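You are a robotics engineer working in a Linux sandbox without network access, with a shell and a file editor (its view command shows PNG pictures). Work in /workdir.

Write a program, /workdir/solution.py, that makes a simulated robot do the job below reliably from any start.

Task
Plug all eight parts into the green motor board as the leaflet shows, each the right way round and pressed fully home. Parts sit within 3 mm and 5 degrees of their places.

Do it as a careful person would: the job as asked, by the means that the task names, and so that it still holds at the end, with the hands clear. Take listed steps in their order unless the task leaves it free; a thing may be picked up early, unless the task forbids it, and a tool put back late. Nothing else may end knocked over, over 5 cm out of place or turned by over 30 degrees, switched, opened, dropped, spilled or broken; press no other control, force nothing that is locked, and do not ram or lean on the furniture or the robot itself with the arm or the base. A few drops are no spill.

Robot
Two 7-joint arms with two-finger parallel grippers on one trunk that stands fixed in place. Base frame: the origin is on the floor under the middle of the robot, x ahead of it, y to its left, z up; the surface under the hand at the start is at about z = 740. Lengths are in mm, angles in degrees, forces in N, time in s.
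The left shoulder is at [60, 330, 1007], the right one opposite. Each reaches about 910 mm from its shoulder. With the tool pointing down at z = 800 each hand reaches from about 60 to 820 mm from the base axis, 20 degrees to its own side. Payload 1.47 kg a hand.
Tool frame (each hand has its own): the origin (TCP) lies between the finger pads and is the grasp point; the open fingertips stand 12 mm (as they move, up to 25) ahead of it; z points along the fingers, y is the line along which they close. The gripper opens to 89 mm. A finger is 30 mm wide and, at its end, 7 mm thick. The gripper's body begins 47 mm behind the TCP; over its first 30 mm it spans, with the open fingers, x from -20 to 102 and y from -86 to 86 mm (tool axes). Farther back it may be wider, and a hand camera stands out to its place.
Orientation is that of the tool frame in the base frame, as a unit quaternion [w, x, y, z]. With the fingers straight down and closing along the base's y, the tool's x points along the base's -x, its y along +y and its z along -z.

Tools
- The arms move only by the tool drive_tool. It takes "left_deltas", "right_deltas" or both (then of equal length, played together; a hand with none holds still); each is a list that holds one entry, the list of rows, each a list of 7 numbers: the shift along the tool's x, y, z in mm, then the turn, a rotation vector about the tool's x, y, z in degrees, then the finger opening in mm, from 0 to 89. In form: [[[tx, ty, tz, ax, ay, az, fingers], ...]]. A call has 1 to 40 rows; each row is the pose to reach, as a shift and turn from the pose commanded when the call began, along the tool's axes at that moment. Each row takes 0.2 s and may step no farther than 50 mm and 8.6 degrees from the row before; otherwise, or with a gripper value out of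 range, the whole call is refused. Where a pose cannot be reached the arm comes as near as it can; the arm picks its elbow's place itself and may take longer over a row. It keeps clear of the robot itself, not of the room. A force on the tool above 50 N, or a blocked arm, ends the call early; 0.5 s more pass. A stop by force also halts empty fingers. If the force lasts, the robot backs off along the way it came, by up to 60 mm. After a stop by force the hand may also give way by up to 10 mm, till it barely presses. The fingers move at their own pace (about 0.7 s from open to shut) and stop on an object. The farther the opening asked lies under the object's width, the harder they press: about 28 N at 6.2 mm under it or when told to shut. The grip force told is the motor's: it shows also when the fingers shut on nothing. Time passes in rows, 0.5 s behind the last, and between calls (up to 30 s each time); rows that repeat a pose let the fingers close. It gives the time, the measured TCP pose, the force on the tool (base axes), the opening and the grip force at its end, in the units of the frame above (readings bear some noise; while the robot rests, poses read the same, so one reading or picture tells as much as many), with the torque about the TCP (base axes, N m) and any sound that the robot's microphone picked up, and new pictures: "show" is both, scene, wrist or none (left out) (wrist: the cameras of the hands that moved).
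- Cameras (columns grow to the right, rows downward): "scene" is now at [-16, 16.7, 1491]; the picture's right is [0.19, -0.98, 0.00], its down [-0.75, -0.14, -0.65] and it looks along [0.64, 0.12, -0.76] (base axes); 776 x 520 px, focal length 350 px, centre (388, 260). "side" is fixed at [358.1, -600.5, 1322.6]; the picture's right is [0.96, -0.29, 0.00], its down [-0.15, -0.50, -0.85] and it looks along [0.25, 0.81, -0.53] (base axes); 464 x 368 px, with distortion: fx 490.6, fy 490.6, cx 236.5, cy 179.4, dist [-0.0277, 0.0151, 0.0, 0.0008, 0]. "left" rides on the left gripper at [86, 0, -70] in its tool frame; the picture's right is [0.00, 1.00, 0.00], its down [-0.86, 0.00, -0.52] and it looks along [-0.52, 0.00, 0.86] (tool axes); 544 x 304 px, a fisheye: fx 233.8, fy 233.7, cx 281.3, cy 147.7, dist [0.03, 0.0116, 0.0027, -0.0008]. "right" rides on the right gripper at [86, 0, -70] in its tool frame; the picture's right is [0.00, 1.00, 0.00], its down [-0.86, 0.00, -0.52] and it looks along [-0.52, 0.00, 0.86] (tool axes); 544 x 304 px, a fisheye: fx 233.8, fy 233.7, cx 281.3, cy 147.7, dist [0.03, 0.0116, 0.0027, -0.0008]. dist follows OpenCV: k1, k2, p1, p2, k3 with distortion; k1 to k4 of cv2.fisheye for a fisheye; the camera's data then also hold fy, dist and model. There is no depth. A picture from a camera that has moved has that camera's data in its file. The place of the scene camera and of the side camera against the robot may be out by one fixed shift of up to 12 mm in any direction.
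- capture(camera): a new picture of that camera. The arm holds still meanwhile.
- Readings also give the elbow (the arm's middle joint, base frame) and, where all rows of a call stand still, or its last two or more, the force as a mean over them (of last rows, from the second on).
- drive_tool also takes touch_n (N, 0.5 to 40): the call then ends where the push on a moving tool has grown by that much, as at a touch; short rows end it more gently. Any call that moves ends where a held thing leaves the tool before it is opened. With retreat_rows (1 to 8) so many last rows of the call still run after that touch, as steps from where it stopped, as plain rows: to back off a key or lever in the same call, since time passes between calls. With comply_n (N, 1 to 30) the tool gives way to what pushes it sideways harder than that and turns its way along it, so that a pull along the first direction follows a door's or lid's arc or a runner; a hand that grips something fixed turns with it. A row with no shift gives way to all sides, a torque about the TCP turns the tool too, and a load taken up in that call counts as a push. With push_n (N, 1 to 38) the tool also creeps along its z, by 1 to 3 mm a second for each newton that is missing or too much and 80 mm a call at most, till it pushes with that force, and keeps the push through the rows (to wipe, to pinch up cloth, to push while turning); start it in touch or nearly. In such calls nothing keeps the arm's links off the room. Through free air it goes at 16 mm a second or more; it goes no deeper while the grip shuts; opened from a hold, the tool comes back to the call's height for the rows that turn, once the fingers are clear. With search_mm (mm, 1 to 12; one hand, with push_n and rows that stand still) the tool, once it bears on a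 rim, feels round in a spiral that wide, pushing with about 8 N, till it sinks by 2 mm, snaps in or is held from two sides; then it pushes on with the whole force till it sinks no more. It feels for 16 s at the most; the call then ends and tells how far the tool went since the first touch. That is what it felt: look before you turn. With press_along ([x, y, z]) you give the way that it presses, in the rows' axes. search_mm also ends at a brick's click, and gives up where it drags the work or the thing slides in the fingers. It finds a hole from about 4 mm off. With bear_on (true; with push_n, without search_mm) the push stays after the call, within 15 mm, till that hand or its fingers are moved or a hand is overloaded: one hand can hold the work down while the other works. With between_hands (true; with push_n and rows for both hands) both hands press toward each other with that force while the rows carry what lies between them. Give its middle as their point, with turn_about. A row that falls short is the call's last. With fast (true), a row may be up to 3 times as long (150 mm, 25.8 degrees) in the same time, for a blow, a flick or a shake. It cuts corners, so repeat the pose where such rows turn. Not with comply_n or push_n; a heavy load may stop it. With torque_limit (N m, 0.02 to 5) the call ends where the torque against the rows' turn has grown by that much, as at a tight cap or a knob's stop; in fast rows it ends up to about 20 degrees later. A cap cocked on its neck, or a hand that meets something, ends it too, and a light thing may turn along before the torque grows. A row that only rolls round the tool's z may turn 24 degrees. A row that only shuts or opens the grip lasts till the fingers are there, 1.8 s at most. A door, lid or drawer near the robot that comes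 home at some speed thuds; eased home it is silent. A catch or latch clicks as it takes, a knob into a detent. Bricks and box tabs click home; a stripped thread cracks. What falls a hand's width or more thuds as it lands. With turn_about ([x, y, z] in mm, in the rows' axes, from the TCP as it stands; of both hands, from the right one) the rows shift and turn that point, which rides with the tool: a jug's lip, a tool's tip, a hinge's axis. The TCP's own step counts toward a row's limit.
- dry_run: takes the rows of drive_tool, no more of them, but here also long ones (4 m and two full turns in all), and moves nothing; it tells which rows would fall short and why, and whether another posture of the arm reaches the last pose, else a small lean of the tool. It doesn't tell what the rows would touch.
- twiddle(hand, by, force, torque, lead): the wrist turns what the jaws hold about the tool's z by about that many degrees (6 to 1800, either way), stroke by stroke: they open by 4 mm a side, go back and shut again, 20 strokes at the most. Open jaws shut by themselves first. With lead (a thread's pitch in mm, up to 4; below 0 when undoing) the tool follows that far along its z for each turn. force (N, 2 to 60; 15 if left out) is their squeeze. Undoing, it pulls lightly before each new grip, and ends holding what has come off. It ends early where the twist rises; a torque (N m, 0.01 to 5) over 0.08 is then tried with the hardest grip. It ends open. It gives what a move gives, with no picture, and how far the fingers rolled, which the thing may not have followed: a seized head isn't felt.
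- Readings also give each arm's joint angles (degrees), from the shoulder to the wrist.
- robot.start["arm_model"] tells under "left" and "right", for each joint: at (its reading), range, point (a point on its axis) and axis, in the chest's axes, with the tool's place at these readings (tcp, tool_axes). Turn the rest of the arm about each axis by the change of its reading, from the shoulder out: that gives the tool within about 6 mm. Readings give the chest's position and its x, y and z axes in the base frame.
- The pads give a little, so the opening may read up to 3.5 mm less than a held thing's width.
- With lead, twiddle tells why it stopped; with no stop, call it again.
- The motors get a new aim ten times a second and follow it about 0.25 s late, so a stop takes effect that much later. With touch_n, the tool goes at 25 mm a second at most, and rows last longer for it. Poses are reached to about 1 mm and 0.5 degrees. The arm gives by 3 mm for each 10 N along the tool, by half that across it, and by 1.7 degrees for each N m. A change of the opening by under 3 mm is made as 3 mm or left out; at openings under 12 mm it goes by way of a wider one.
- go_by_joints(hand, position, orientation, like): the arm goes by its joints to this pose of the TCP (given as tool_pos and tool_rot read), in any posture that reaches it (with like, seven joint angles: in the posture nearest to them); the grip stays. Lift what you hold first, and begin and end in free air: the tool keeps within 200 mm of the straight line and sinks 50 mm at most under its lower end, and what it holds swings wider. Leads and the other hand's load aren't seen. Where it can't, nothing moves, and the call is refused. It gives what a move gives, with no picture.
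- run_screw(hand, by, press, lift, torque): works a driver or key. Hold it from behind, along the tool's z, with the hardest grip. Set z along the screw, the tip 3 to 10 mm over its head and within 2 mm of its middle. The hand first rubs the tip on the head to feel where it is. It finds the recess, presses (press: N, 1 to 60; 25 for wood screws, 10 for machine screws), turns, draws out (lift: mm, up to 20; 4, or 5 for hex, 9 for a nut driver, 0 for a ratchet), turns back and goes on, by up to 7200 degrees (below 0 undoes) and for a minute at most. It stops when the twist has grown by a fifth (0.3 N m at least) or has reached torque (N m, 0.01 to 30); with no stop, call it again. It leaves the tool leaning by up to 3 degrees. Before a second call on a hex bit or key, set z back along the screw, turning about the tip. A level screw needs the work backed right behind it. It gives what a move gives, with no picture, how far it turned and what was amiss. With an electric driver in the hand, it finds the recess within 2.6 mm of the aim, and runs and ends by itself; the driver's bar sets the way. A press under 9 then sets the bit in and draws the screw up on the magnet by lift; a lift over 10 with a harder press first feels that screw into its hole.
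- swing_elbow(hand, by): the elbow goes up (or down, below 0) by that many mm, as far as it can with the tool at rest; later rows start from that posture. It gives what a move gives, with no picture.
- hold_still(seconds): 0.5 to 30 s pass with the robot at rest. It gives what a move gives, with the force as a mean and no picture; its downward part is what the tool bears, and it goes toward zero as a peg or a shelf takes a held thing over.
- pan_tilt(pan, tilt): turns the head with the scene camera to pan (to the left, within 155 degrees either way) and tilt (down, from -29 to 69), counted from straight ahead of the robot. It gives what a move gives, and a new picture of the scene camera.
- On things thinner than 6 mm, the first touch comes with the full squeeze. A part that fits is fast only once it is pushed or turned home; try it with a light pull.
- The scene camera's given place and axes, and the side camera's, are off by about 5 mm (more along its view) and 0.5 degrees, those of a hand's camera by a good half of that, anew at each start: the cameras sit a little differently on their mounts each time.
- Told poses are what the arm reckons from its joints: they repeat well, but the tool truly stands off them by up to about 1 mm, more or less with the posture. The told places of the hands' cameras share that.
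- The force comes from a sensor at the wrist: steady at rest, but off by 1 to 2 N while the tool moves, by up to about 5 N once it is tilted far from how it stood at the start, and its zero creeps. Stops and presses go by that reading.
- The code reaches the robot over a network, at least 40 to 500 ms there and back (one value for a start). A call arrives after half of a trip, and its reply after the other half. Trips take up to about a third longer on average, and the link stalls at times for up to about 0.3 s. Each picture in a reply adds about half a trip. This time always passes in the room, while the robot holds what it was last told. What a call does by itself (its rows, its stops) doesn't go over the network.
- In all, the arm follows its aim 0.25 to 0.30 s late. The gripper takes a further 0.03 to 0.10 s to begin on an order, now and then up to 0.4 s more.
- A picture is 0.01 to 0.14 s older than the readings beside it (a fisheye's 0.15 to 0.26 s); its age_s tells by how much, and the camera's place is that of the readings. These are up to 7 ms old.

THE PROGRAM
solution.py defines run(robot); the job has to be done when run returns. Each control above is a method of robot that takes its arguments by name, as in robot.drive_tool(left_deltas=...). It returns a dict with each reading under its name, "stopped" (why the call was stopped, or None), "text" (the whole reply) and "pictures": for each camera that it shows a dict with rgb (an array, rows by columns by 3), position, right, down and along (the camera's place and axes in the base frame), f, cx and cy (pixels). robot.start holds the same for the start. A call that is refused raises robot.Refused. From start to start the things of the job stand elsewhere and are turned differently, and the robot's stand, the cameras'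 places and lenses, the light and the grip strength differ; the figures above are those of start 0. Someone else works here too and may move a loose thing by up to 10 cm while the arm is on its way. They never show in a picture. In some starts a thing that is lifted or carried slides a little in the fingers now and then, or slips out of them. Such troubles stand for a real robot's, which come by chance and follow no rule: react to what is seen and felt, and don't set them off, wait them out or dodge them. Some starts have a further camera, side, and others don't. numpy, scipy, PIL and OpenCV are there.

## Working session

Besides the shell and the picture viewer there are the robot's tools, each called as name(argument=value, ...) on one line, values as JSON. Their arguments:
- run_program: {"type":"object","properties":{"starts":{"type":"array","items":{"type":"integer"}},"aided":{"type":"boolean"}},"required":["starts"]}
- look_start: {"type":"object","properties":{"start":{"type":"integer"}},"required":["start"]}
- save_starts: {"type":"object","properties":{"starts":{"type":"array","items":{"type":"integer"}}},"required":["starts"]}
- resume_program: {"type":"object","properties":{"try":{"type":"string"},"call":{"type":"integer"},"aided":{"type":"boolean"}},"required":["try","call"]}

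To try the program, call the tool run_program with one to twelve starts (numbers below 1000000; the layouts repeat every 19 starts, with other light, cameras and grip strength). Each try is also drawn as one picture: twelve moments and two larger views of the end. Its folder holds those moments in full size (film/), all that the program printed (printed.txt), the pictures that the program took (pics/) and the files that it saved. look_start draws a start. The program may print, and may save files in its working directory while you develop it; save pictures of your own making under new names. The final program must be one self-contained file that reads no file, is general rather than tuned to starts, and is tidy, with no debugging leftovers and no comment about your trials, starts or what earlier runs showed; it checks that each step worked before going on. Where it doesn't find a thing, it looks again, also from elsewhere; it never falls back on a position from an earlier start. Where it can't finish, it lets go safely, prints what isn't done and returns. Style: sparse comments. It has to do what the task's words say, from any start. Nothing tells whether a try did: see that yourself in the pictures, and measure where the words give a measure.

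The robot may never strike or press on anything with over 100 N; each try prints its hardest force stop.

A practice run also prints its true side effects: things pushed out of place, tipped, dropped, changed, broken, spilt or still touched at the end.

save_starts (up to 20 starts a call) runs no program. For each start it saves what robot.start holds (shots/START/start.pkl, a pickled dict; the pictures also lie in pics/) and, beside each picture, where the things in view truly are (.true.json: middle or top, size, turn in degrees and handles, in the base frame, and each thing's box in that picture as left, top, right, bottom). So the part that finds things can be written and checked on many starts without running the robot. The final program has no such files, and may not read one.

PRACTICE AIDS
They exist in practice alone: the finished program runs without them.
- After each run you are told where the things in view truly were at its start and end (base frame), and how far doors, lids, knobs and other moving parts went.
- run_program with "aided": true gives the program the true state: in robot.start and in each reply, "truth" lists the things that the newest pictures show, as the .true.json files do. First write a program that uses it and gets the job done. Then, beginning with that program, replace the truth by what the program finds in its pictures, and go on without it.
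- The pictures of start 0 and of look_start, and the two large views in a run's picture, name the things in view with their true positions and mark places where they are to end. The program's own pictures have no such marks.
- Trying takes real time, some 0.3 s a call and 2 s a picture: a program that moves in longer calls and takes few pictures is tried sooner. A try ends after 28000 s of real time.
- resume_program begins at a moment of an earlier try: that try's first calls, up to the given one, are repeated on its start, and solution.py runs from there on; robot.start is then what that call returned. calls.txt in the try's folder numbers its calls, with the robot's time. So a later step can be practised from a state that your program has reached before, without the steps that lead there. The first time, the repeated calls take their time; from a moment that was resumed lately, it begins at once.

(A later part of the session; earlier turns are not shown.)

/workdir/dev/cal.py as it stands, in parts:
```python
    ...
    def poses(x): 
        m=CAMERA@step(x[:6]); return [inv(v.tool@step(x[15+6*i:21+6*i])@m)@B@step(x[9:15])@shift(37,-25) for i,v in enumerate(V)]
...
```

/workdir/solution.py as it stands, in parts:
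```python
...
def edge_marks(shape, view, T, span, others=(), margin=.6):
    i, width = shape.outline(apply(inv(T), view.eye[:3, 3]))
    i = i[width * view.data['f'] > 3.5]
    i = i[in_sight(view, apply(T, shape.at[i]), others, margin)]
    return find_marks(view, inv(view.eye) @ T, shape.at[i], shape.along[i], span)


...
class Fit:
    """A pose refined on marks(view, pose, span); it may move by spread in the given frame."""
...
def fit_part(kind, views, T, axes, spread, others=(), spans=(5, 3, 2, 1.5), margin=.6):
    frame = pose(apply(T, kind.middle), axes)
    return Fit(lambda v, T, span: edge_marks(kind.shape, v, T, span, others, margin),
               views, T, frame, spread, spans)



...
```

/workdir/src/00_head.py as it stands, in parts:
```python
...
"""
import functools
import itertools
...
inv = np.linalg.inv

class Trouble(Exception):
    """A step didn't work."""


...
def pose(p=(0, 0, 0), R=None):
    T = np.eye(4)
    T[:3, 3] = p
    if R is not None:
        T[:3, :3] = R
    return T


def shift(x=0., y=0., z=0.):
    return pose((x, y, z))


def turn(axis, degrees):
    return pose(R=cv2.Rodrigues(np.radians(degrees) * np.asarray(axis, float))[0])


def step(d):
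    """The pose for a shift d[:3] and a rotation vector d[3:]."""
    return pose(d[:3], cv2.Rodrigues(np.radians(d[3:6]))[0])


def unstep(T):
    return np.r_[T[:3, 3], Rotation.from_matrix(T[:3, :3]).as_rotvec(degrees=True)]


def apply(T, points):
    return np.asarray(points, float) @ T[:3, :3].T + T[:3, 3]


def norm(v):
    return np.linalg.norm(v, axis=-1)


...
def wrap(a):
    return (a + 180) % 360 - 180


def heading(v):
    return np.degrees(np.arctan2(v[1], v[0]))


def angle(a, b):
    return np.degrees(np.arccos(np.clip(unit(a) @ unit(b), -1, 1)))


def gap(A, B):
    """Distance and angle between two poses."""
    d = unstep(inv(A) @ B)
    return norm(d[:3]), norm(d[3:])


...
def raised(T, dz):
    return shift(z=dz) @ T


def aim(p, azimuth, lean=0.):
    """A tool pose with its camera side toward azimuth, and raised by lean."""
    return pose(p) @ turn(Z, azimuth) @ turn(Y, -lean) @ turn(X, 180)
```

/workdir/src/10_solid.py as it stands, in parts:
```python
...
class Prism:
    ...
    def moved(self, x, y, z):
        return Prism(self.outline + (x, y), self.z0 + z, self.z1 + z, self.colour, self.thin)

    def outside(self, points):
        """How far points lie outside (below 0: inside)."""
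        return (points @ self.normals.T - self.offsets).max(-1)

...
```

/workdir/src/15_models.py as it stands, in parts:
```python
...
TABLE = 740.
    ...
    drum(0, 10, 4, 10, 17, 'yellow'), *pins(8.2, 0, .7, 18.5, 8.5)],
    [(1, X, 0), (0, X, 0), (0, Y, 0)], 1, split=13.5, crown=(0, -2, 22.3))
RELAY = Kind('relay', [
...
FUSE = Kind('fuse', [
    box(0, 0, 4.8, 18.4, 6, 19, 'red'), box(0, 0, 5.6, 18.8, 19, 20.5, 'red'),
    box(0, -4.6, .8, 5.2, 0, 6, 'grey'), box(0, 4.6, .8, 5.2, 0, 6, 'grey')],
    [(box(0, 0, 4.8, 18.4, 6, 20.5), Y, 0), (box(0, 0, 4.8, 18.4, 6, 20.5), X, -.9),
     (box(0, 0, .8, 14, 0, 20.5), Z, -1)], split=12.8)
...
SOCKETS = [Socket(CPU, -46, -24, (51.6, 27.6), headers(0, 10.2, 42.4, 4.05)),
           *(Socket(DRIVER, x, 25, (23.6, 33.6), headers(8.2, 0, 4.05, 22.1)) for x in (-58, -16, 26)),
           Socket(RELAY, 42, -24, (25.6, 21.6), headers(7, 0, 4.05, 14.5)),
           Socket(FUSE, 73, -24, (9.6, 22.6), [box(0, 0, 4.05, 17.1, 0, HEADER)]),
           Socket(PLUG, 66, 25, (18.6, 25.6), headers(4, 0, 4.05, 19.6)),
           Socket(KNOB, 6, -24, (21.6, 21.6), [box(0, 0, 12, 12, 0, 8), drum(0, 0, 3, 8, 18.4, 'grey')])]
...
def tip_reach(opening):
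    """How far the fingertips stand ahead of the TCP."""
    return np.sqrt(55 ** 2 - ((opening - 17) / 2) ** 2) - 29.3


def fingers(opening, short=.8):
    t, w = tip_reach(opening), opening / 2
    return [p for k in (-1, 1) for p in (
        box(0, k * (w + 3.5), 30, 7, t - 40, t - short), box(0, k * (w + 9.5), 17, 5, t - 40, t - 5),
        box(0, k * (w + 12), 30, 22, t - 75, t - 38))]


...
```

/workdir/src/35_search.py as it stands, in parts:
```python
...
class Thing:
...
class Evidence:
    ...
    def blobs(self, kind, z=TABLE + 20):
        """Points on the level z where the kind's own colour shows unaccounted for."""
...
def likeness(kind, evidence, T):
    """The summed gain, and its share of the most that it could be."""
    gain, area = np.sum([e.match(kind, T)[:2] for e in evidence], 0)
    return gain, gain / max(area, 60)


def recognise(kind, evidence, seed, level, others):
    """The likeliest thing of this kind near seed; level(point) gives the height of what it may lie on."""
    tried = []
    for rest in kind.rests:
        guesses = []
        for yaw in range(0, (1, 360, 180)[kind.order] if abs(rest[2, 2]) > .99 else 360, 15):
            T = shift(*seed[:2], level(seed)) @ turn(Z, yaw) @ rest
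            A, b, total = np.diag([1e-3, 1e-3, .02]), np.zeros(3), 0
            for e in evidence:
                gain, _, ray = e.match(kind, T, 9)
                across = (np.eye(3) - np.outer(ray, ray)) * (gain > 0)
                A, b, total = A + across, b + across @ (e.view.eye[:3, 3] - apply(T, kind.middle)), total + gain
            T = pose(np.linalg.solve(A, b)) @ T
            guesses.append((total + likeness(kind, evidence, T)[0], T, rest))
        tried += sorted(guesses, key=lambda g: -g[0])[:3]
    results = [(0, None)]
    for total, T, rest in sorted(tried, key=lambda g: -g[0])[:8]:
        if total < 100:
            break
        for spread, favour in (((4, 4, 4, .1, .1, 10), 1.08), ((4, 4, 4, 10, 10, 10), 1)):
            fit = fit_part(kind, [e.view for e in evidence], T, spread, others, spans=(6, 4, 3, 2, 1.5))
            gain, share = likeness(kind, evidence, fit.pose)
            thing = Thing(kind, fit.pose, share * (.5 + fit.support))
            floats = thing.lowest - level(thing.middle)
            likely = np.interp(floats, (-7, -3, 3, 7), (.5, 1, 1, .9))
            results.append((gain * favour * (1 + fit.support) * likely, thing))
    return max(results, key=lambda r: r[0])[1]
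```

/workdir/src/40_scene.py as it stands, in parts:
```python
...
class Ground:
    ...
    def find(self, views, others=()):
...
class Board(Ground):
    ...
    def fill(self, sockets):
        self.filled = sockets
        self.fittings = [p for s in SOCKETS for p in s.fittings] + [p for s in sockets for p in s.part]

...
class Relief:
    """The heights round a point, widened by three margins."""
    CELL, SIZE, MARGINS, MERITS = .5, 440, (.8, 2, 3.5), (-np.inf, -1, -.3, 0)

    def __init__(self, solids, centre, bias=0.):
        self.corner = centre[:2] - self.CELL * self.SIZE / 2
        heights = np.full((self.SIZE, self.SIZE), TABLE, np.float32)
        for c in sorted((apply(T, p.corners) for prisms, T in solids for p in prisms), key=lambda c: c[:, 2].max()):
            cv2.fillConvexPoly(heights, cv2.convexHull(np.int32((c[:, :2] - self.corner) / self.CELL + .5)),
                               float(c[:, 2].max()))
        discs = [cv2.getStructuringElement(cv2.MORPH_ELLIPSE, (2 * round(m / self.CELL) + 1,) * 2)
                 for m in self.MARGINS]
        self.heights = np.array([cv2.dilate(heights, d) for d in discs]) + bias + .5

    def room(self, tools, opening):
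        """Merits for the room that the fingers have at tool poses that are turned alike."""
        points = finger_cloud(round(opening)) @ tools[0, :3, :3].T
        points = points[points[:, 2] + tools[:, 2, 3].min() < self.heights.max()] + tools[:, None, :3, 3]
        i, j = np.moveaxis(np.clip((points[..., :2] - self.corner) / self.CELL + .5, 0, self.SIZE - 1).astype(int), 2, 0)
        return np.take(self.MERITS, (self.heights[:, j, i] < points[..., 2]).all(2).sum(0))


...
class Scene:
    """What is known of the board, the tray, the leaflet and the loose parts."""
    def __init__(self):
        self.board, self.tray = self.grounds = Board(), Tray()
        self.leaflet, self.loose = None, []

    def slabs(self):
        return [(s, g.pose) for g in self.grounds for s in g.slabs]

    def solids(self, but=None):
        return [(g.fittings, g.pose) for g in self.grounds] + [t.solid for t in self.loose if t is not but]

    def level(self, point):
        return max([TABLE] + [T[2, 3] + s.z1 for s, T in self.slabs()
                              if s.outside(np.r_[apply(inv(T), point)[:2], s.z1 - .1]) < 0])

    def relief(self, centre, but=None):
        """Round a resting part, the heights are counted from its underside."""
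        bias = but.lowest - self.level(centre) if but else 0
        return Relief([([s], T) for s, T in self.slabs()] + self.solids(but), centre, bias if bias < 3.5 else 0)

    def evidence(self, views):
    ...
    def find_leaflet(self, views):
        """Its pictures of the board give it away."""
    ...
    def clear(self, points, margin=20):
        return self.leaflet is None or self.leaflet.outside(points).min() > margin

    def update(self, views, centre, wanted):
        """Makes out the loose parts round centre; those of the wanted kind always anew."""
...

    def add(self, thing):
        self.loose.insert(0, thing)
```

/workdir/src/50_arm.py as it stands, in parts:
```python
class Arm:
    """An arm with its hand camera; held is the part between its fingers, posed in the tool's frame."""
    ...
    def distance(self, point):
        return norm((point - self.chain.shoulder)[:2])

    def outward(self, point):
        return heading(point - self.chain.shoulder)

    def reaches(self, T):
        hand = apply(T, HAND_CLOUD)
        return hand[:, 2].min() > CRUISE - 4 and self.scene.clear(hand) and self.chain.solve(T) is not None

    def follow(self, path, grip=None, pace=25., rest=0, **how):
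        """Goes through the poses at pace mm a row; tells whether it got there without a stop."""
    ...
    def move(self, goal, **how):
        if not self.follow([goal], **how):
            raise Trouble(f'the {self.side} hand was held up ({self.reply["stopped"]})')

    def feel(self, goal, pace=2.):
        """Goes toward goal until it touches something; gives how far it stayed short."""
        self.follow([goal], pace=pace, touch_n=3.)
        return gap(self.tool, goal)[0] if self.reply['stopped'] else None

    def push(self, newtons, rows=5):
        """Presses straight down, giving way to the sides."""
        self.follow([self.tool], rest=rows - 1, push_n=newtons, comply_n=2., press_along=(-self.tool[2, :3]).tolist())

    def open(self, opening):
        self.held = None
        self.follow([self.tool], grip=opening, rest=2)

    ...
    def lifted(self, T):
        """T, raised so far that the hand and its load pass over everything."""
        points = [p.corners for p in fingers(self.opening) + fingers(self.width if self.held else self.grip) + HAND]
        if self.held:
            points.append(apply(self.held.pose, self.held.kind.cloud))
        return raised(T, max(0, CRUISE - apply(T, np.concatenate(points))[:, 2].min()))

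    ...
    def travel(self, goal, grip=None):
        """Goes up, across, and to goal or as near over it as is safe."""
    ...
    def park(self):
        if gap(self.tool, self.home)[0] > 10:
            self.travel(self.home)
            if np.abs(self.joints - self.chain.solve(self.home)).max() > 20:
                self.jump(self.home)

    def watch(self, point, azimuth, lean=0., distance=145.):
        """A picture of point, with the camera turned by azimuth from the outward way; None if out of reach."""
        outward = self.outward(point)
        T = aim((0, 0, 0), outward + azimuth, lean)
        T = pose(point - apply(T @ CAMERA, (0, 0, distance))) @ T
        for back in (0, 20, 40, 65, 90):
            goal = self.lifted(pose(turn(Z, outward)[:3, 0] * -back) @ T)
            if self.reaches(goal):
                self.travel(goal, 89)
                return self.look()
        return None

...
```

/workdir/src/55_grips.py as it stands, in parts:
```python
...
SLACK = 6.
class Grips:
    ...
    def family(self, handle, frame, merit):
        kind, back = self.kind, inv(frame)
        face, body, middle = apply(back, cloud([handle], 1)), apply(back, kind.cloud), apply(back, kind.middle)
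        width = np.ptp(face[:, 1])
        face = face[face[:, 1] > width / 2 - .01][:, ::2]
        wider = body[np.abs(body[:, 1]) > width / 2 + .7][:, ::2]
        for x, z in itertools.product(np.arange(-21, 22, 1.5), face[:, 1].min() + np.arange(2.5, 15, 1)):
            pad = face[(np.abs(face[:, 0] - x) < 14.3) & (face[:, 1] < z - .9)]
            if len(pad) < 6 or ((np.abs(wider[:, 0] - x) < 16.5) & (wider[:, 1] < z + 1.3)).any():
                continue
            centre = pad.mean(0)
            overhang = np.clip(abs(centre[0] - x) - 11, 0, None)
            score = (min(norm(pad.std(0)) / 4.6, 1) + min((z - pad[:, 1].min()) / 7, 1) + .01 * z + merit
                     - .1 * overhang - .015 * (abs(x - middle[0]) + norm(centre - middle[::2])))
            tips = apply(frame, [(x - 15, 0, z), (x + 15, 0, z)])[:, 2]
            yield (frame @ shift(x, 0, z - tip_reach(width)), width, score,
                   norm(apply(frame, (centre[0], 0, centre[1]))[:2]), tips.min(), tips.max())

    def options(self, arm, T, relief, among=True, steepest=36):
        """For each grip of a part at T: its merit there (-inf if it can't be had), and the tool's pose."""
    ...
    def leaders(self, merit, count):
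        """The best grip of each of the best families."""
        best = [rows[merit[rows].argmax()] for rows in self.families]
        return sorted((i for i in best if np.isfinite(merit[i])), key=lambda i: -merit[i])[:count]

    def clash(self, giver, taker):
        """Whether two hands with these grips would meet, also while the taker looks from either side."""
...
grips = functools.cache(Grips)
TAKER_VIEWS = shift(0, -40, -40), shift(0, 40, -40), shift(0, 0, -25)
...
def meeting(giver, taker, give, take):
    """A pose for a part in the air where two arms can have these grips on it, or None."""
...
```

```bash
cd /workdir; export OMP_NUM_THREADS=1 OPENBLAS_NUM_THREADS=1
python3 - <<'E'
def sub(p,a,b):
    s=open(p).read(); assert a in s,(p,a); open(p,'w').write(s.replace(a,b))
sub('src/15_models.py',"[(1, X, 0), (0, X, 0), (0, Y, 0)], 1, split=13.5","[(1, X, 0), (0, X, -.5), (0, Y, -.5)], 1, split=13.5")
sub('src/35_search.py',"(4, 4, 4, .1, .1, 10), 1.08)","(4, 4, 4, .1, .1, 10), 1.15)")
sub('src/55_grips.py',"np.arange(2.5, 15, 1)","np.arange(2, 13, 1)")
sub('src/55_grips.py',"+ min((z - pad[:, 1].min()) / 7, 1) + .01 * z + merit","+ np.interp(z - pad[:, 1].min(), (0, 7, 11), (0, 1, 1.05)) + merit")
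sub('src/40_scene.py','''    """The heights round a point, widened by three margins."""
    CELL, SIZE, MARGINS, MERITS = .5, 440, (.8, 2, 3.5), (-np.inf, -1, -.3, 0)
''','''    """The heights round a point, grown by ever wider margins (sideways, upward)."""
    CELL, SIZE = .5, 440
    MARGINS, MERITS = ((.8, .5), (2, .5), (3.5, .5), (3.5, 2.5)), (-np.inf, -1, -.4, -.08, 0)
''')
sub('src/40_scene.py','''        discs = [cv2.getStructuringElement(cv2.MORPH_ELLIPSE, (2 * round(m / self.CELL) + 1,) * 2)
                 for m in self.MARGINS]
        self.heights = np.array([cv2.dilate(heights, d) for d in discs]) + bias + .5
''','''        self.heights = np.array([
            cv2.dilate(heights, cv2.getStructuringElement(cv2.MORPH_ELLIPSE, (2 * round(side / self.CELL) + 1,) * 2))
            + up + bias for side, up in self.MARGINS])
''')
sub('src/40_scene.py','''    def relief(self, centre, but=None):
        """Round a resting part, the heights are counted from its underside."""
        bias = but.lowest - self.level(centre) if but else 0
        return Relief([([s], T) for s, T in self.slabs()] + self.solids(but), centre, bias if bias < 3.5 else 0)
''','''    def relief(self, centre, but=None, bias=0.):
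        return Relief([([s], T) for s, T in self.slabs()] + self.solids(but), centre, bias)

    def around(self, thing):
        """The relief round a part, counted from its underside where it rests on a slab or the table."""
        bias = thing.lowest - self.level(thing.middle)
        return self.relief(thing.middle, thing, bias if bias < 3.5 else 0)
''')
sub('src/40_scene.py',"self.leaflet, self.loose = None, []","self.leaflet, self.loose, self.hint = None, [], None")
sub('src/40_scene.py','''    def add(self, thing):
        self.loose.insert(0, thing)
''','''    def add(self, thing):
        self.loose.insert(0, thing)

    def forget(self, kind, point, within=30):
        self.loose = [t for t in self.loose if t.kind is not kind or norm((t.middle - point)[:2]) > within]

    def closest(self, kind, point, within=np.inf):
        things = [t for t in self.loose if t.kind is kind and norm((t.middle - point)[:2]) < within]
        return min(things, key=lambda t: norm(t.middle - point), default=None)

    def misfit(self, socket, views):
        """How the part in a socket stands off its home (shift and turn); None if there is no part."""
        kind, home, filled = socket.kind, self.board.pose @ socket.pose, self.board.filled
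        self.forget(kind, home[:3, 3])
        self.board.fill([s for s in filled if s is not socket])
        evidence, others = self.evidence(views), self.solids()
        self.board.fill(filled)
        results = []
        for high in (0, kind.travel / 2, kind.travel):
            fit = fit_part(kind, views, raised(home, high), (1.5, 1.5, 3, 3, 3, 2), others)
            gain, share = likeness(kind, evidence, fit.pose)
            results.append((gain * (1 + fit.support), share * (.5 + fit.support), fit.pose))
        _, trust, T = max(results, key=lambda r: r[0])
        T = pose(-kind.middle) @ inv(home) @ T @ pose(kind.middle)
        note('misfit', kind.name, unstep(T), trust)
        return unstep(T) * (1, 1, 1, 1, 1, kind.order > 0) if trust > .2 else None

    def free_spots(self):
        """Bare places on the table in front of the work, which both hands reach."""
        spots = [np.array([x, y, TABLE]) for x in (420, 380, 340) for y in range(-120, 121, 40)]
        return [p for p in spots if all(norm((t.middle - p)[:2]) > 75 for t in self.loose) and all(
            g.slabs[0].outside(apply(inv(g.pose), p + Z)) > 65 for g in self.grounds)]
''')
sub('src/50_arm.py',"self.travel(goal, 89)","self.travel(goal, None if self.held else 89)")
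sub('src/00_head.py','''class Trouble(Exception):''','''def note(*args):
    pass


class Trouble(Exception):''')
E
cat > src/60_job.py <<'E'


# ---------------------------------------------------------------- the job

LOOKOUTS = [np.array([x, y, TABLE + 15]) for x, y in (
    (540, 190), (560, -70), (440, 60), (620, 60), (600, 330), (420, 330), (420, -180), (680, -130))]
Plan = collections.namedtuple('Plan', 'merit arm grip tool then')


class Job:
    def __init__(self, robot):
        self.robot, self.scene = robot, Scene()
        self.board = self.scene.board
        self.arms = [Arm(robot, side, self.scene) for side in ('left', 'right')]
        self.failed = collections.Counter()
        self.examined = None

    def other(self, arm):
        return self.arms[arm is self.arms[0]]

    def nearest(self, point):
        return min(self.arms, key=lambda arm: arm.distance(point))

    def use(self, arm):
        self.other(arm).park()
        return arm

    # ------------------------------------------------------------ looking

    def calibrate(self, arm):
        for x, y in ((390, 200), (350, 120), (370, 60)):
            spot = aim((x, arm.sign * y, TABLE + 65), 0)
            arm.jump(raised(spot, 90))
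            views = []
            for opening in (89, 35):
                arm.move(spot, grip=opening, rest=4)
                views.append(arm.look())
            arm.move(raised(spot, 90), grip=89)
            if calibrate(arm.camera, views) > .85:
                return arm.jump(arm.home)
        raise Trouble(f'the {arm.side} camera could not be calibrated')

    def overviews(self, near):
        for point in sorted(LOOKOUTS, key=lambda p: norm(p - near)):
            arm = self.use(self.nearest(point))
            yield from filter(None, [arm.watch(point, 80 * arm.sign, 20, 300)])

    def survey(self):
        views = []
        for view in self.overviews(np.array([560, 90, TABLE])) if False else self.first_views():
            views.append(view)
            missing = [g for g in self.scene.grounds if g.pose is None and not g.find([view])]
            if len(views) > 1 and not missing:
                return self.scene.find_leaflet(views)
        raise Trouble('the board or the tray was not found')

    def first_views(self):
        for point in LOOKOUTS:
            arm = self.use(self.nearest(point))
            yield from filter(None, [arm.watch(point, 80 * arm.sign, 20, 300)])

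    def track(self, ground, views):
        """Keeps up with the board or the tray; tells whether these views still fit it."""
        others = [t.solid for t in self.scene.loose]
        if ground.follow(views, others) is not False:
            return True
        print(f'The {ground.NAME} has been moved.')
        if not ground.find(views[-1:]) and not any(ground.find([v]) for v in self.overviews(ground.pose[:3, 3])):
            raise Trouble(f'the {ground.NAME} was not found')
        return False

    def close_views(self, arm, point, distance=145.):
        for _ in range(3):
            views = self.use(arm).views(point, distance)
            if len(views) < 2:
                raise Trouble(f'the {arm.side} hand cannot see that place')
            if all(self.track(g, views) for g in self.scene.grounds if norm(g.pose[:3, 3] - point) < 170):
                break
        return views

    def examine(self, arm, point, kind):
        self.scene.update(self.close_views(arm, point), point, kind)
        thing = self.scene.closest(kind, point, 70)
        if thing and norm((thing.middle - point)[:2]) < 25:
            self.examined = arm, thing
        note('examine', arm.side, kind.name, thing and (thing.middle, angle(thing.pose[:3, 2], Z), thing.trust))
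        return thing

    def hints(self, kind):
        """Places to look for a part, the likeliest first."""
        scene = self.scene
        last, scene.hint = scene.hint, None
        if last is not None:
            yield np.r_[last[:2], scene.level(last) + 10]
        for view in self.overviews(scene.tray.pose[:3, 3] if last is None else last):
            for ground in scene.grounds:
                if norm((ground.pose - view.tool)[:2, 3]) < 150:
                    self.track(ground, [view])
            scene.forget(kind, np.zeros(3), np.inf)
            evidence = scene.evidence([view])
            things = [recognise(kind, evidence, seed, scene.level, ()) for seed in evidence[0].blobs(kind)
                      if scene.clear(seed[None], 0)]
            for thing in sorted((t for t in things if t and t.trust > .08), key=lambda t: -t.trust)[:3]:
                yield thing.middle

    def locate(self, socket):
        kind, home = socket.kind, apply(self.board.pose, socket.pose[:3, 3])
        if self.scene.hint is None and self.scene.closest(kind, home):
            return self.scene.closest(kind, home)
        for point in self.hints(kind):
            arm = self.nearest(home)
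            thing = self.examine(arm if arm.distance(point) < 690 else self.nearest(point), point, kind)
            if thing:
                return thing
        raise Trouble(f'no {kind.name} was found')

    def feel_hold(self, arm, view):
        """Where the picture shows the held part, in the tool's frame."""
        fit = fit_part(arm.held.kind, [view], view.tool @ arm.held.pose, (1, .3, .5, .5, 3, .5),
                       axes=view.tool[:3, :3], margin=-.3)
        note('hold', fit.moved, fit.support, fit.count, arm.opening)
        if fit.support < .4 or norm(fit.moved[:3]) > 2.5 or abs(fit.moved[4]) > 9:
            raise Trouble(f'the {arm.held.kind.name} has shifted in the fingers')
        return inv(view.tool) @ fit.pose

    # ------------------------------------------------------------ planning

    def seats(self, arm, socket, but=None, among=True):
        """Each grip's merit for putting the part into the socket, and the tool's pose when it is home."""
        G, home = grips(socket.kind), self.board.pose @ socket.pose
        merit, tools = G.options(arm, raised(home, 2), self.scene.relief(home[:3, 3], but),
                                 among & np.isfinite(G.seating))
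        inward = (self.board.pose - home)[:3, 3] / 75
        return merit + G.seating + .1 * (tools[:, :3, 0] @ inward - norm(inward)), shift(z=-2) @ tools

    def plan(self, thing, socket, arms):
        """The best of: take it and put it in; pass it to the other hand; set it down at a handier place."""
        G, relief, plans = grips(thing.kind), self.scene.around(thing), []
        seats = {arm: self.seats(arm, socket, thing)[0] for arm in self.arms}
        upright = thing.pose[2, 2] > .7 and thing.kind is not FUSE
        prospect = max((s + G.merit).max() for s in seats.values()) if upright else .7
        for arm in arms:
            merit, tools = G.options(arm, thing.pose, relief)
            merit += G.merit
            for rows in G.families:
                merit[rows] -= .25 * self.failed[arm, thing.kind, rows[0]]
            i = np.argmax(merit + seats[arm])
            plans.append(Plan(merit[i] + seats[arm][i], arm, i, tools[i],
                              functools.partial(self.insert, arm, socket, i)))
            i = np.argmax(merit)
            plans.append(Plan(min(merit[i], prospect) - .8, arm, i, tools[i],
                              functools.partial(self.set_down, arm, socket)))
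            if thing.pose[2, 2] < .7:
                plans += self.plan_pass(arm, socket, merit, tools, seats[self.other(arm)])
        best = max(plans, key=lambda p: p.merit)
        note('plans', [(round(p.merit, 2), p.arm.side, p.then.func.__name__) for p in plans])
        if best.merit == -np.inf:
            self.scene.forget(thing.kind, thing.middle)
            raise Trouble(f'there is no grip for the {thing.kind.name}')
        return best

    def plan_pass(self, giver, socket, merit, tools, seats):
        G = grips(socket.kind)
        takes = np.where(G.upper, G.merit + np.maximum(seats, -np.inf if socket.kind is FUSE else -1.5), -np.inf)
        pairs = itertools.product(G.leaders(np.where(G.lower, merit, -np.inf), 6), G.leaders(takes, 8))
        for give, take in sorted(pairs, key=lambda p: -merit[p[0]] - takes[p[1]]):
            if not G.clash(give, take):
                T = meeting(giver, self.other(giver), G.poses[give], G.poses[take])
                if T is not None:
                    then = functools.partial(self.pass_over, giver, socket, T, take, np.isfinite(seats[take]))
                    return [Plan(min(merit[give], takes[take]), giver, give, tools[give], then)]
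        return []

    # ------------------------------------------------------------ handling

    def grasp(self, arm, kind, i, tool):
        """From a little way off, closes on the part with grip i at that tool pose."""
        G = grips(kind)
        arm.move(tool @ shift(z=-22), grip=G.width[i] + SLACK, pace=10)
        short = arm.feel(tool, pace=2.5)
        if short and short > 2.5:
            arm.move(arm.tool @ shift(z=-25), pace=10)
            raise Trouble(f'the fingers met something at the {kind.name}')
        arm.follow([arm.tool], grip=0, rest=3)
        off = unstep(inv(arm.tool) @ tool)
        note('grasp', G.width[i], arm.opening, short, off)
        if not -2.5 < arm.opening - G.width[i] < 2:
            arm.open(max(arm.opening, G.width[i]) + SLACK)
            arm.move(arm.tool @ shift(z=-25), pace=10)
            raise Trouble(f'the {kind.name} was not gripped as meant')
        arm.held, arm.width = Thing(kind, step(off * (1, 0, 1, 0, 1, 0)) @ inv(G.poses[i])), arm.opening

    def pick(self, thing, plan):
        arm, kind = plan.arm, thing.kind
        arm.travel(plan.tool @ shift(z=-40), grips(kind).width[plan.grip] + SLACK + 24)
        view = arm.look()
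        self.scene.loose.remove(thing)
        self.scene.hint = thing.middle
        fit = fit_part(kind, [view], thing.pose, (1.5, 1.5, .2, .2, .2, 2), self.scene.solids())
        share = likeness(kind, self.scene.evidence([view]), fit.pose)[1]
        note('pick', fit.moved, fit.support, share)
        if share * (.5 + fit.support) < min(.2, thing.trust / 2) or norm(fit.moved[:3]) > 3:
            raise Trouble(f'the {kind.name} has been moved')
        self.grasp(arm, kind, plan.grip, fit.pose @ inv(thing.pose) @ plan.tool)
        arm.held.pose = self.feel_hold(arm, arm.look())

    def set_down(self, arm, socket):
        """Puts the held part on the bare table, turned to suit the hand that is to take it next."""
        held, scene = arm.held, self.scene
        kind, ways = held.kind, []
        for rest, spin in itertools.product(kind.rests, kind.spins):
            tilt = angle((rest @ spin @ inv(held.pose))[:3, 2], -Z)
            ways.append((tilt - 30 * (rest[2, 2] > .99), rest @ spin))
        rest = min(ways, key=lambda w: w[0])[1]
        G, taker = grips(kind), self.nearest(apply(self.board.pose, socket.pose[:3, 3]))
        next_grip = G.poses[np.argmax(self.seats(taker, socket)[0] + G.merit)] if rest[2, 2] > .99 else None
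        for spot in sorted(scene.free_spots(), key=lambda p: norm(p - arm.tool[:3, 3])):
            ways = []
            for yaw in range(0, 360, 15):
                T = pose(spot) @ turn(Z, yaw) @ rest
                tool = T @ inv(held.pose)
                twists = [abs(wrap(heading(tool[:, 0]) - arm.outward(spot)))]
                if next_grip is not None:
                    twists.append(abs(wrap(heading((T @ next_grip)[:, 0]) - taker.outward(spot))))
                ways.append((max(*twists, 100) + .1 * gap(tool, arm.tool)[1], T, tool))
            for _, T, tool in sorted(ways, key=lambda w: w[0]):
                if arm.reaches(raised(tool, 15)):
                    self.use(arm).travel(raised(tool, 40))
                    arm.move(raised(tool, 14), pace=12)
                    arm.feel(raised(tool, -12))
                    arm.open(arm.width + SLACK + 8)
                    scene.hint = apply(T, kind.middle)
                    return arm.move(arm.tool @ shift(z=-35), pace=8)
        raise Trouble('there is no free place on the table')

    def pass_over(self, giver, socket, T, take, inserts):
        """Hands the part, held by its foot, to the other hand, which takes it by its head."""
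        taker, kind = self.other(giver), socket.kind
        G, offer = grips(kind), T @ inv(giver.held.pose)
        giver.move(giver.lifted(giver.tool), pace=12)
        giver.travel(aim((400, 210 * giver.sign, TABLE + 90), heading(giver.tool[:, 0])))
        taker.travel(T @ G.poses[take] @ shift(z=-170), 60)
        giver.travel(offer @ shift(z=-70))
        giver.move(offer, pace=15)
        held = self.feel_hold(giver, giver.look())
        views = []
        for offset in TAKER_VIEWS:
            taker.move(giver.tool @ held @ G.poses[take] @ offset)
            views.append(taker.look())
        cover = fingers(giver.opening)
        fit = Fit(lambda v, T, span: edge_marks(kind.shape, v, T, span, [(cover, T @ inv(held))]), views,
                  giver.tool @ held, pose(apply(giver.tool @ held, kind.middle), giver.tool[:3, :3]),
                  (3, 3, 3, 1, 2, 1), (8, 6, 4, 3, 2, 1.5))
        note('pass', fit.moved, fit.support, fit.count)
        if fit.support < .4:
            raise Trouble(f'the {kind.name} was not seen in the other hand')
        self.grasp(taker, kind, take, fit.pose @ G.poses[take])
        giver.open(giver.width + SLACK + 8)
        giver.move(giver.tool @ shift(z=-70), pace=12)
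        taker.move(taker.tool @ shift(z=-40), pace=12)
        giver.move(giver.tool @ shift(z=-50))
        giver.park()
        taker.held.pose = self.feel_hold(taker, taker.look())
        return self.insert(taker, socket, take) if inserts else self.set_down(taker, socket)

    def sight(self, arm):
        """One picture of both the held part and the board; gives the part's pose in the tool's frame."""
        view = arm.look()
        held = self.feel_hold(arm, view)
        others = [(arm.held.kind.prisms, view.tool @ held)]
        if not self.board.follow([view], others) and not self.board.find([view], others):
            raise Trouble('the board is not where it was')
        return held

    def approach(self, arm, socket, i):
        """Brings the part over its socket; gives its home in the board's frame."""
        G = grips(socket.kind)
        for _ in range(3):
            merit, tools = self.seats(arm, socket, among=np.arange(len(G.merit)) == i)
            if merit[i] == -np.inf:
                break
            before = self.board.pose
            self.use(arm).travel(raised(tools[i], 35))
            self.sight(arm)
            if np.all(np.array(gap(before, self.board.pose)) < (12, 4)):
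                return inv(before) @ tools[i] @ inv(G.poses[i])
        raise Trouble('the socket cannot be reached with this grip')

    def insert(self, arm, socket, i):
        kind, home = socket.kind, self.approach(arm, socket, i)
        held = arm.held.pose

        def goal(high):
            return self.board.pose @ shift(z=kind.travel + high) @ home @ inv(held)

        def error():
            return norm((inv(self.board.pose @ home) @ arm.tool @ held)[:2, 3])

        arm.move(goal(10), pace=10)
        for _ in range(5):
            held = self.sight(arm)
            arm.move(goal(4), pace=4)
            if error() > .3:
                arm.move(goal(4))
            short = arm.feel(goal(-4.5), pace=.8)
            early = -4.5 + (short or 0)
            if abs(early) > 2:
                ray = apply(held, kind.middle) - arm.camera.mount[:3, 3]
                arm.held.pose = pose(ray / ray[2] * (early - np.sign(early))) @ held
            held = self.sight(arm)
            note('touch', early, error())
            if short is not None and error() < 1:
                break
            arm.move(raised(arm.tool, 5 - min(early, 0)), pace=4)
        else:
            raise Trouble(f'the {kind.name} does not meet its socket')
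        top = arm.tool[2, 3]
        for newtons in (19, 27, 36):
            arm.push(newtons, 4)
            note('push', newtons, top - arm.tool[2, 3], arm.force)
            if top - arm.tool[2, 3] > .75 * kind.travel:
                break
        arm.push(1.5)
        note('unload', arm.force)
        arm.open(arm.width + SLACK)
        self.scene.hint = arm.tool[:3, 3].copy()
        arm.move(arm.tool @ shift(z=-25), pace=8)
        self.press(arm, socket)

    def press(self, arm, socket, hard=False):
        """Presses a part that stands in its socket home, with shut fingers."""
        kind, home = socket.kind, self.board.pose @ socket.pose
        crown = apply(home, kind.crown)
        relief = Relief([(self.board.fittings + socket.part, self.board.pose)], crown)
        ways = []
        for lean, azimuth in itertools.product((0, 6, 12, 18), range(0, 360, 15)):
            T = turn(turn(Z, arm.outward(crown))[:3, 1], -lean) @ aim((0, 0, 0), heading(home[:, 0]) + azimuth)
            edge = np.sign(T[2, :2].round(3)) * (15, 7) * -1
            T = pose(crown) @ T @ shift(*-edge * (abs(T[2, :2]) > .02), -tip_reach(0))
            room = relief.room(raised(T, 3)[None], 0)[0]
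            ways.append((.05 * lean + 20 * abs(T[2, 0]) + .002 * gap(T, arm.tool)[1] - room, T))
        tool = next((T for cost, T in sorted(ways, key=lambda w: w[0])
                     if cost < np.inf and arm.reaches(T) and arm.reaches(raised(T, 30))), None)
        if tool is None:
            raise Trouble(f'the {kind.name} cannot be pressed')
        self.use(arm).travel(raised(tool, kind.travel + 8), 0)
        arm.move(raised(tool, kind.travel + 8), pace=10, rest=2)
        short = arm.feel(raised(tool, -4), pace=1.5)
        if short is not None and short < kind.travel + 7:
            arm.push(38, 7)
            if hard or arm.tool[2, 3] > tool[2, 3] + 2:
                arm.follow([raised(arm.tool, -3)], pace=.5, rest=3)
            note('press', short - 4, arm.tool[2, 3] - tool[2, 3], arm.force)
            arm.push(1.5, 3)
        arm.move(raised(arm.tool, 25), pace=10)

    # ------------------------------------------------------------ the steps

    def fetch(self, socket):
        thing = self.locate(socket)
        plan = self.plan(thing, socket, self.arms)
        if self.examined != (plan.arm, thing):
            thing = self.examine(plan.arm, thing.middle, socket.kind)
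            if thing is None:
                raise Trouble(f'the {socket.kind.name} has been moved')
            plan = self.plan(thing, socket, [plan.arm])
        family = next(rows[0] for rows in grips(thing.kind).families if plan.grip in rows)
        self.failed[plan.arm, thing.kind, family] += 1
        self.pick(thing, plan)
        plan.then()
        self.failed[plan.arm, thing.kind, family] -= 1

    def is_home(self, socket, arm):
        """Looks at a socket, and presses again a part that stands in it but is not home."""
        for hard in (False, True, True, None):
            point = apply(self.board.pose @ socket.pose, socket.kind.middle)
            off = self.scene.misfit(socket, self.close_views(arm, point))
            if off is None or norm(off[:2]) > 3 or norm(off[3:]) > 14:
                return False
            if norm(off[:2]) < 1.6 and abs(off[2]) < 1.5 and norm(off[3:]) < 4:
                return True
            if hard is not None:
                self.press(arm, socket, hard)
        return False

    def recover(self, socket):
        """Draws the hands apart and sets down what they still hold."""
        for arm in sorted(self.arms, key=lambda a: a.held is not None):
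            if gap(arm.tool, arm.home)[0] < 10:
                continue
            try:
                if arm.force[2] > 5:
                    arm.push(1.5)
                if arm.held and not self.other(arm).held:
                    self.set_down(arm, socket)
                else:
                    arm.open(min(89, max(arm.opening, arm.width) + SLACK))
                    arm.follow([arm.tool @ shift(z=-50)], pace=12)
                    if self.other(arm).held:
                        arm.follow([arm.tool @ shift(z=-70)])
            except (Trouble, self.robot.Refused) as trouble:
                print(f'While letting go: {trouble}.')

    def plug(self, socket):
        for _ in range(14):
            try:
                home = apply(self.board.pose, socket.pose[:3, 3])
                if self.scene.hint is not None and norm((self.scene.hint - home)[:2]) < 25:
                    if self.is_home(socket, min(self.arms, key=lambda a: norm(a.tool[:3, 3] - home))):
                        self.board.fill(self.board.filled + [socket])
                        self.scene.hint = None
                        return True
                self.fetch(socket)
            except (Trouble, self.robot.Refused) as trouble:
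                print(f'Trying again: {trouble}.')
                self.recover(socket)
        return False

    def work(self):
        for arm in self.arms:
            self.calibrate(arm)
        self.survey()
        for number, socket in enumerate(SOCKETS, 1):
            if not self.plug(socket):
                raise Trouble(f'the {socket.kind.name} could not be plugged in')
            print(f'{number}: the {socket.kind.name} is home.')


def run(robot):
    job = Job(robot)
    try:
        job.work()
    except (Trouble, robot.Refused) as trouble:
        print(f'Stopped: {trouble}.')
    for arm in job.arms:
        arm.park()
E
sed -i 's/^import functools/import collections\nimport functools/' src/00_head.py
cat > dev/debug.py <<'E'


import pickle, time, traceback
np.set_printoptions(precision=1, suppress=True, linewidth=200)
_LOG, _job, _notes = [], [], open('notes.txt', 'w')
_print = print
def _fmt(a):
    if isinstance(a, (float, np.floating)): return '%.2f' % a
    if isinstance(a, (tuple, list)): return '(' + ' '.join(map(_fmt, a)) + ')'
    return str(a)
def note(*args):
    _notes.write('%3d %3d ' % (_calls[0], len(_LOG)) + ' '.join(map(_fmt, args)) + '\n'); _notes.flush()
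def print(*args):
    note('>>>', *args)
    if 'is home' not in str(args[0]): _print(*args)
_calls = [0]
_read = Arm.read
def read(self, reply):
    if reply is not self.robot.start: _calls[0] += 1
    if reply.get('stopped') and 'as much as was asked' not in reply['stopped']: note('STOP', reply['stopped'][:160])
    for line in reply['text'].split('\n'):
        if 'sound' in line or 'heard' in line: note('SOUND', line[:150])
    _read(self, reply)
Arm.read = read
_look = Arm.look
def look(self):
    v = _look(self)
    sc = self.scene
    _LOG.append(dict(side=self.side, data=v.data, tool=v.tool, opening=v.opening, truth=self.reply.get('truth'), call=_calls[0],
                     held=self.held and (self.held.kind.name, self.held.pose.copy()), board=sc.board.pose, tray=sc.tray.pose,
                     filled=[SOCKETS.index(s) for s in sc.board.filled], loose=[(t.kind.name, t.pose) for t in sc.loose]))
    if self.held and self.reply.get('truth'):
        k = self.held.kind; c = apply(v.tool @ self.held.pose, (0, 0, max(p.z1 for p in k.prisms) / 2))
        t = [t for t in self.reply['truth'] if t['name'] == k.name]
        if t:
            t = min(t, key=lambda t: norm(c - t['centre']))
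            note('    true-in-hand', v.tool[:3, :3].T @ (t['centre'] - c), 'tilt', t['tilt'], round(angle((v.tool @ self.held.pose)[:3, 2], Z)))
    return v
Arm.look = look
_jump = Arm.jump
def jump(self, goal):
    note('jump', self.side, goal[:3, 3], self.joints.round()); _jump(self, goal)
Arm.jump = jump
_init = Job.__init__
def init(self, robot): _init(self, robot); _job.append(self)
Job.__init__ = init
_run = run
def run(robot):
    t0 = time.process_time()
    try: _run(robot)
    except Exception: _print(traceback.format_exc()[-900:]); note(traceback.format_exc())
    j = _job[0]
    _print('filled', len(j.board.filled), 'calls', _calls[0], 'pics', len(_LOG), 'cpu', round(time.process_time() - t0))
    for e in _LOG: e['data'] = dict(e['data'], rgb=cv2.imencode('.png', np.ascontiguousarray(e['data']['rgb']))[1])
    pickle.dump(dict(log=_LOG, cams={a.side: (a.camera.error, a.camera.white) for a in j.arms},
                     leaflet=j.scene.leaflet and j.scene.leaflet.outline), open('log.pkl', 'wb'))
E
cat > dev/mk.sh <<'E'
#!/bin/bash
# debug build: sources + hooks
cd /workdir; cat src/*.py dev/debug.py "$@" > solution.py; python3 -m py_compile solution.py
E
dev/mk.sh; python3 -m pyflakes solution.py 2>&1 | head; df -h /workdir | tail -1
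```

```text
python3.13: No module named pyflakes
/dev/vda        252G  1.9G   80G   3% /
```

run_program(starts=[0], aided=true)

```text
start 0: the program ran to its end; ended at 1194 s after 567 calls; force stops 0; side effects: none; picture: runs/013_start0/film.png
truly, at the start (base frame, mm): motor board middle [634.0, 141.0, 759.0], turned -137.0 degrees; processor module middle [547.0, -37.0, 762.0], turned -90.0 degrees; motor driver middle [653.0, -25.0, 763.0], turned -90.0 degrees; motor driver middle [653.0, -80.0, 763.0], turned -90.0 degrees; motor driver middle [653.0, -135.0, 763.0], turned -90.0 degrees; relay middle [585.0, -45.0, 761.0], turned 102.0 degrees; fuse middle [622.0, -31.0, 754.0], turned 21.0 degrees; terminal plug middle [600.0, -135.0, 762.0], turned -90.0 degrees; speed knob middle [547.0, -122.0, 760.0], turned -90.0 degrees; module board middle [595.0, -80.0, 749.0], turned -90.0 degrees
truly, at the end (base frame, mm): motor board middle [622.0, 146.0, 759.0], turned -138.0 degrees; processor module middle [640.0, 195.0, 771.0], turned -139.0 degrees; motor driver middle [682.0, 166.0, 771.0], turned -138.0 degrees; motor driver middle [650.0, 138.0, 771.0], turned -138.0 degrees; motor driver middle [619.0, 110.0, 772.0], turned -138.0 degrees; relay middle [575.0, 136.0, 775.0], turned 42.0 degrees; fuse middle [552.0, 115.0, 770.0], turned -137.0 degrees; terminal plug middle [589.0, 83.0, 771.0], turned -138.0 degrees; speed knob middle [601.0, 160.0, 775.0], turned 126.0 degrees
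Trying again: the left hand was held up (None).
Trying again: the left hand was held up (None).
Trying again: the left hand was held up (None).
Trying again: the left hand was held up (None).
Trying again: the motor driver has shifted in the fingers.
Trying again: the left hand was held up (None).
Trying again: the left hand was held up (None).
Trying again: the fuse was not gripped as meant.
Trying again: the fuse has shifted in the fingers.
Trying again: the left hand was held up (None).
Trying again: the left hand was held up (None).
Trying again: the right hand was held up (None).
Trying again: the speed knob has shifted in the fingers.
Trying again: the speed knob has shifted in the fingers.
Trying again: the left hand was held up (None).
filled 8 calls 567 pics 160 cpu 157
```

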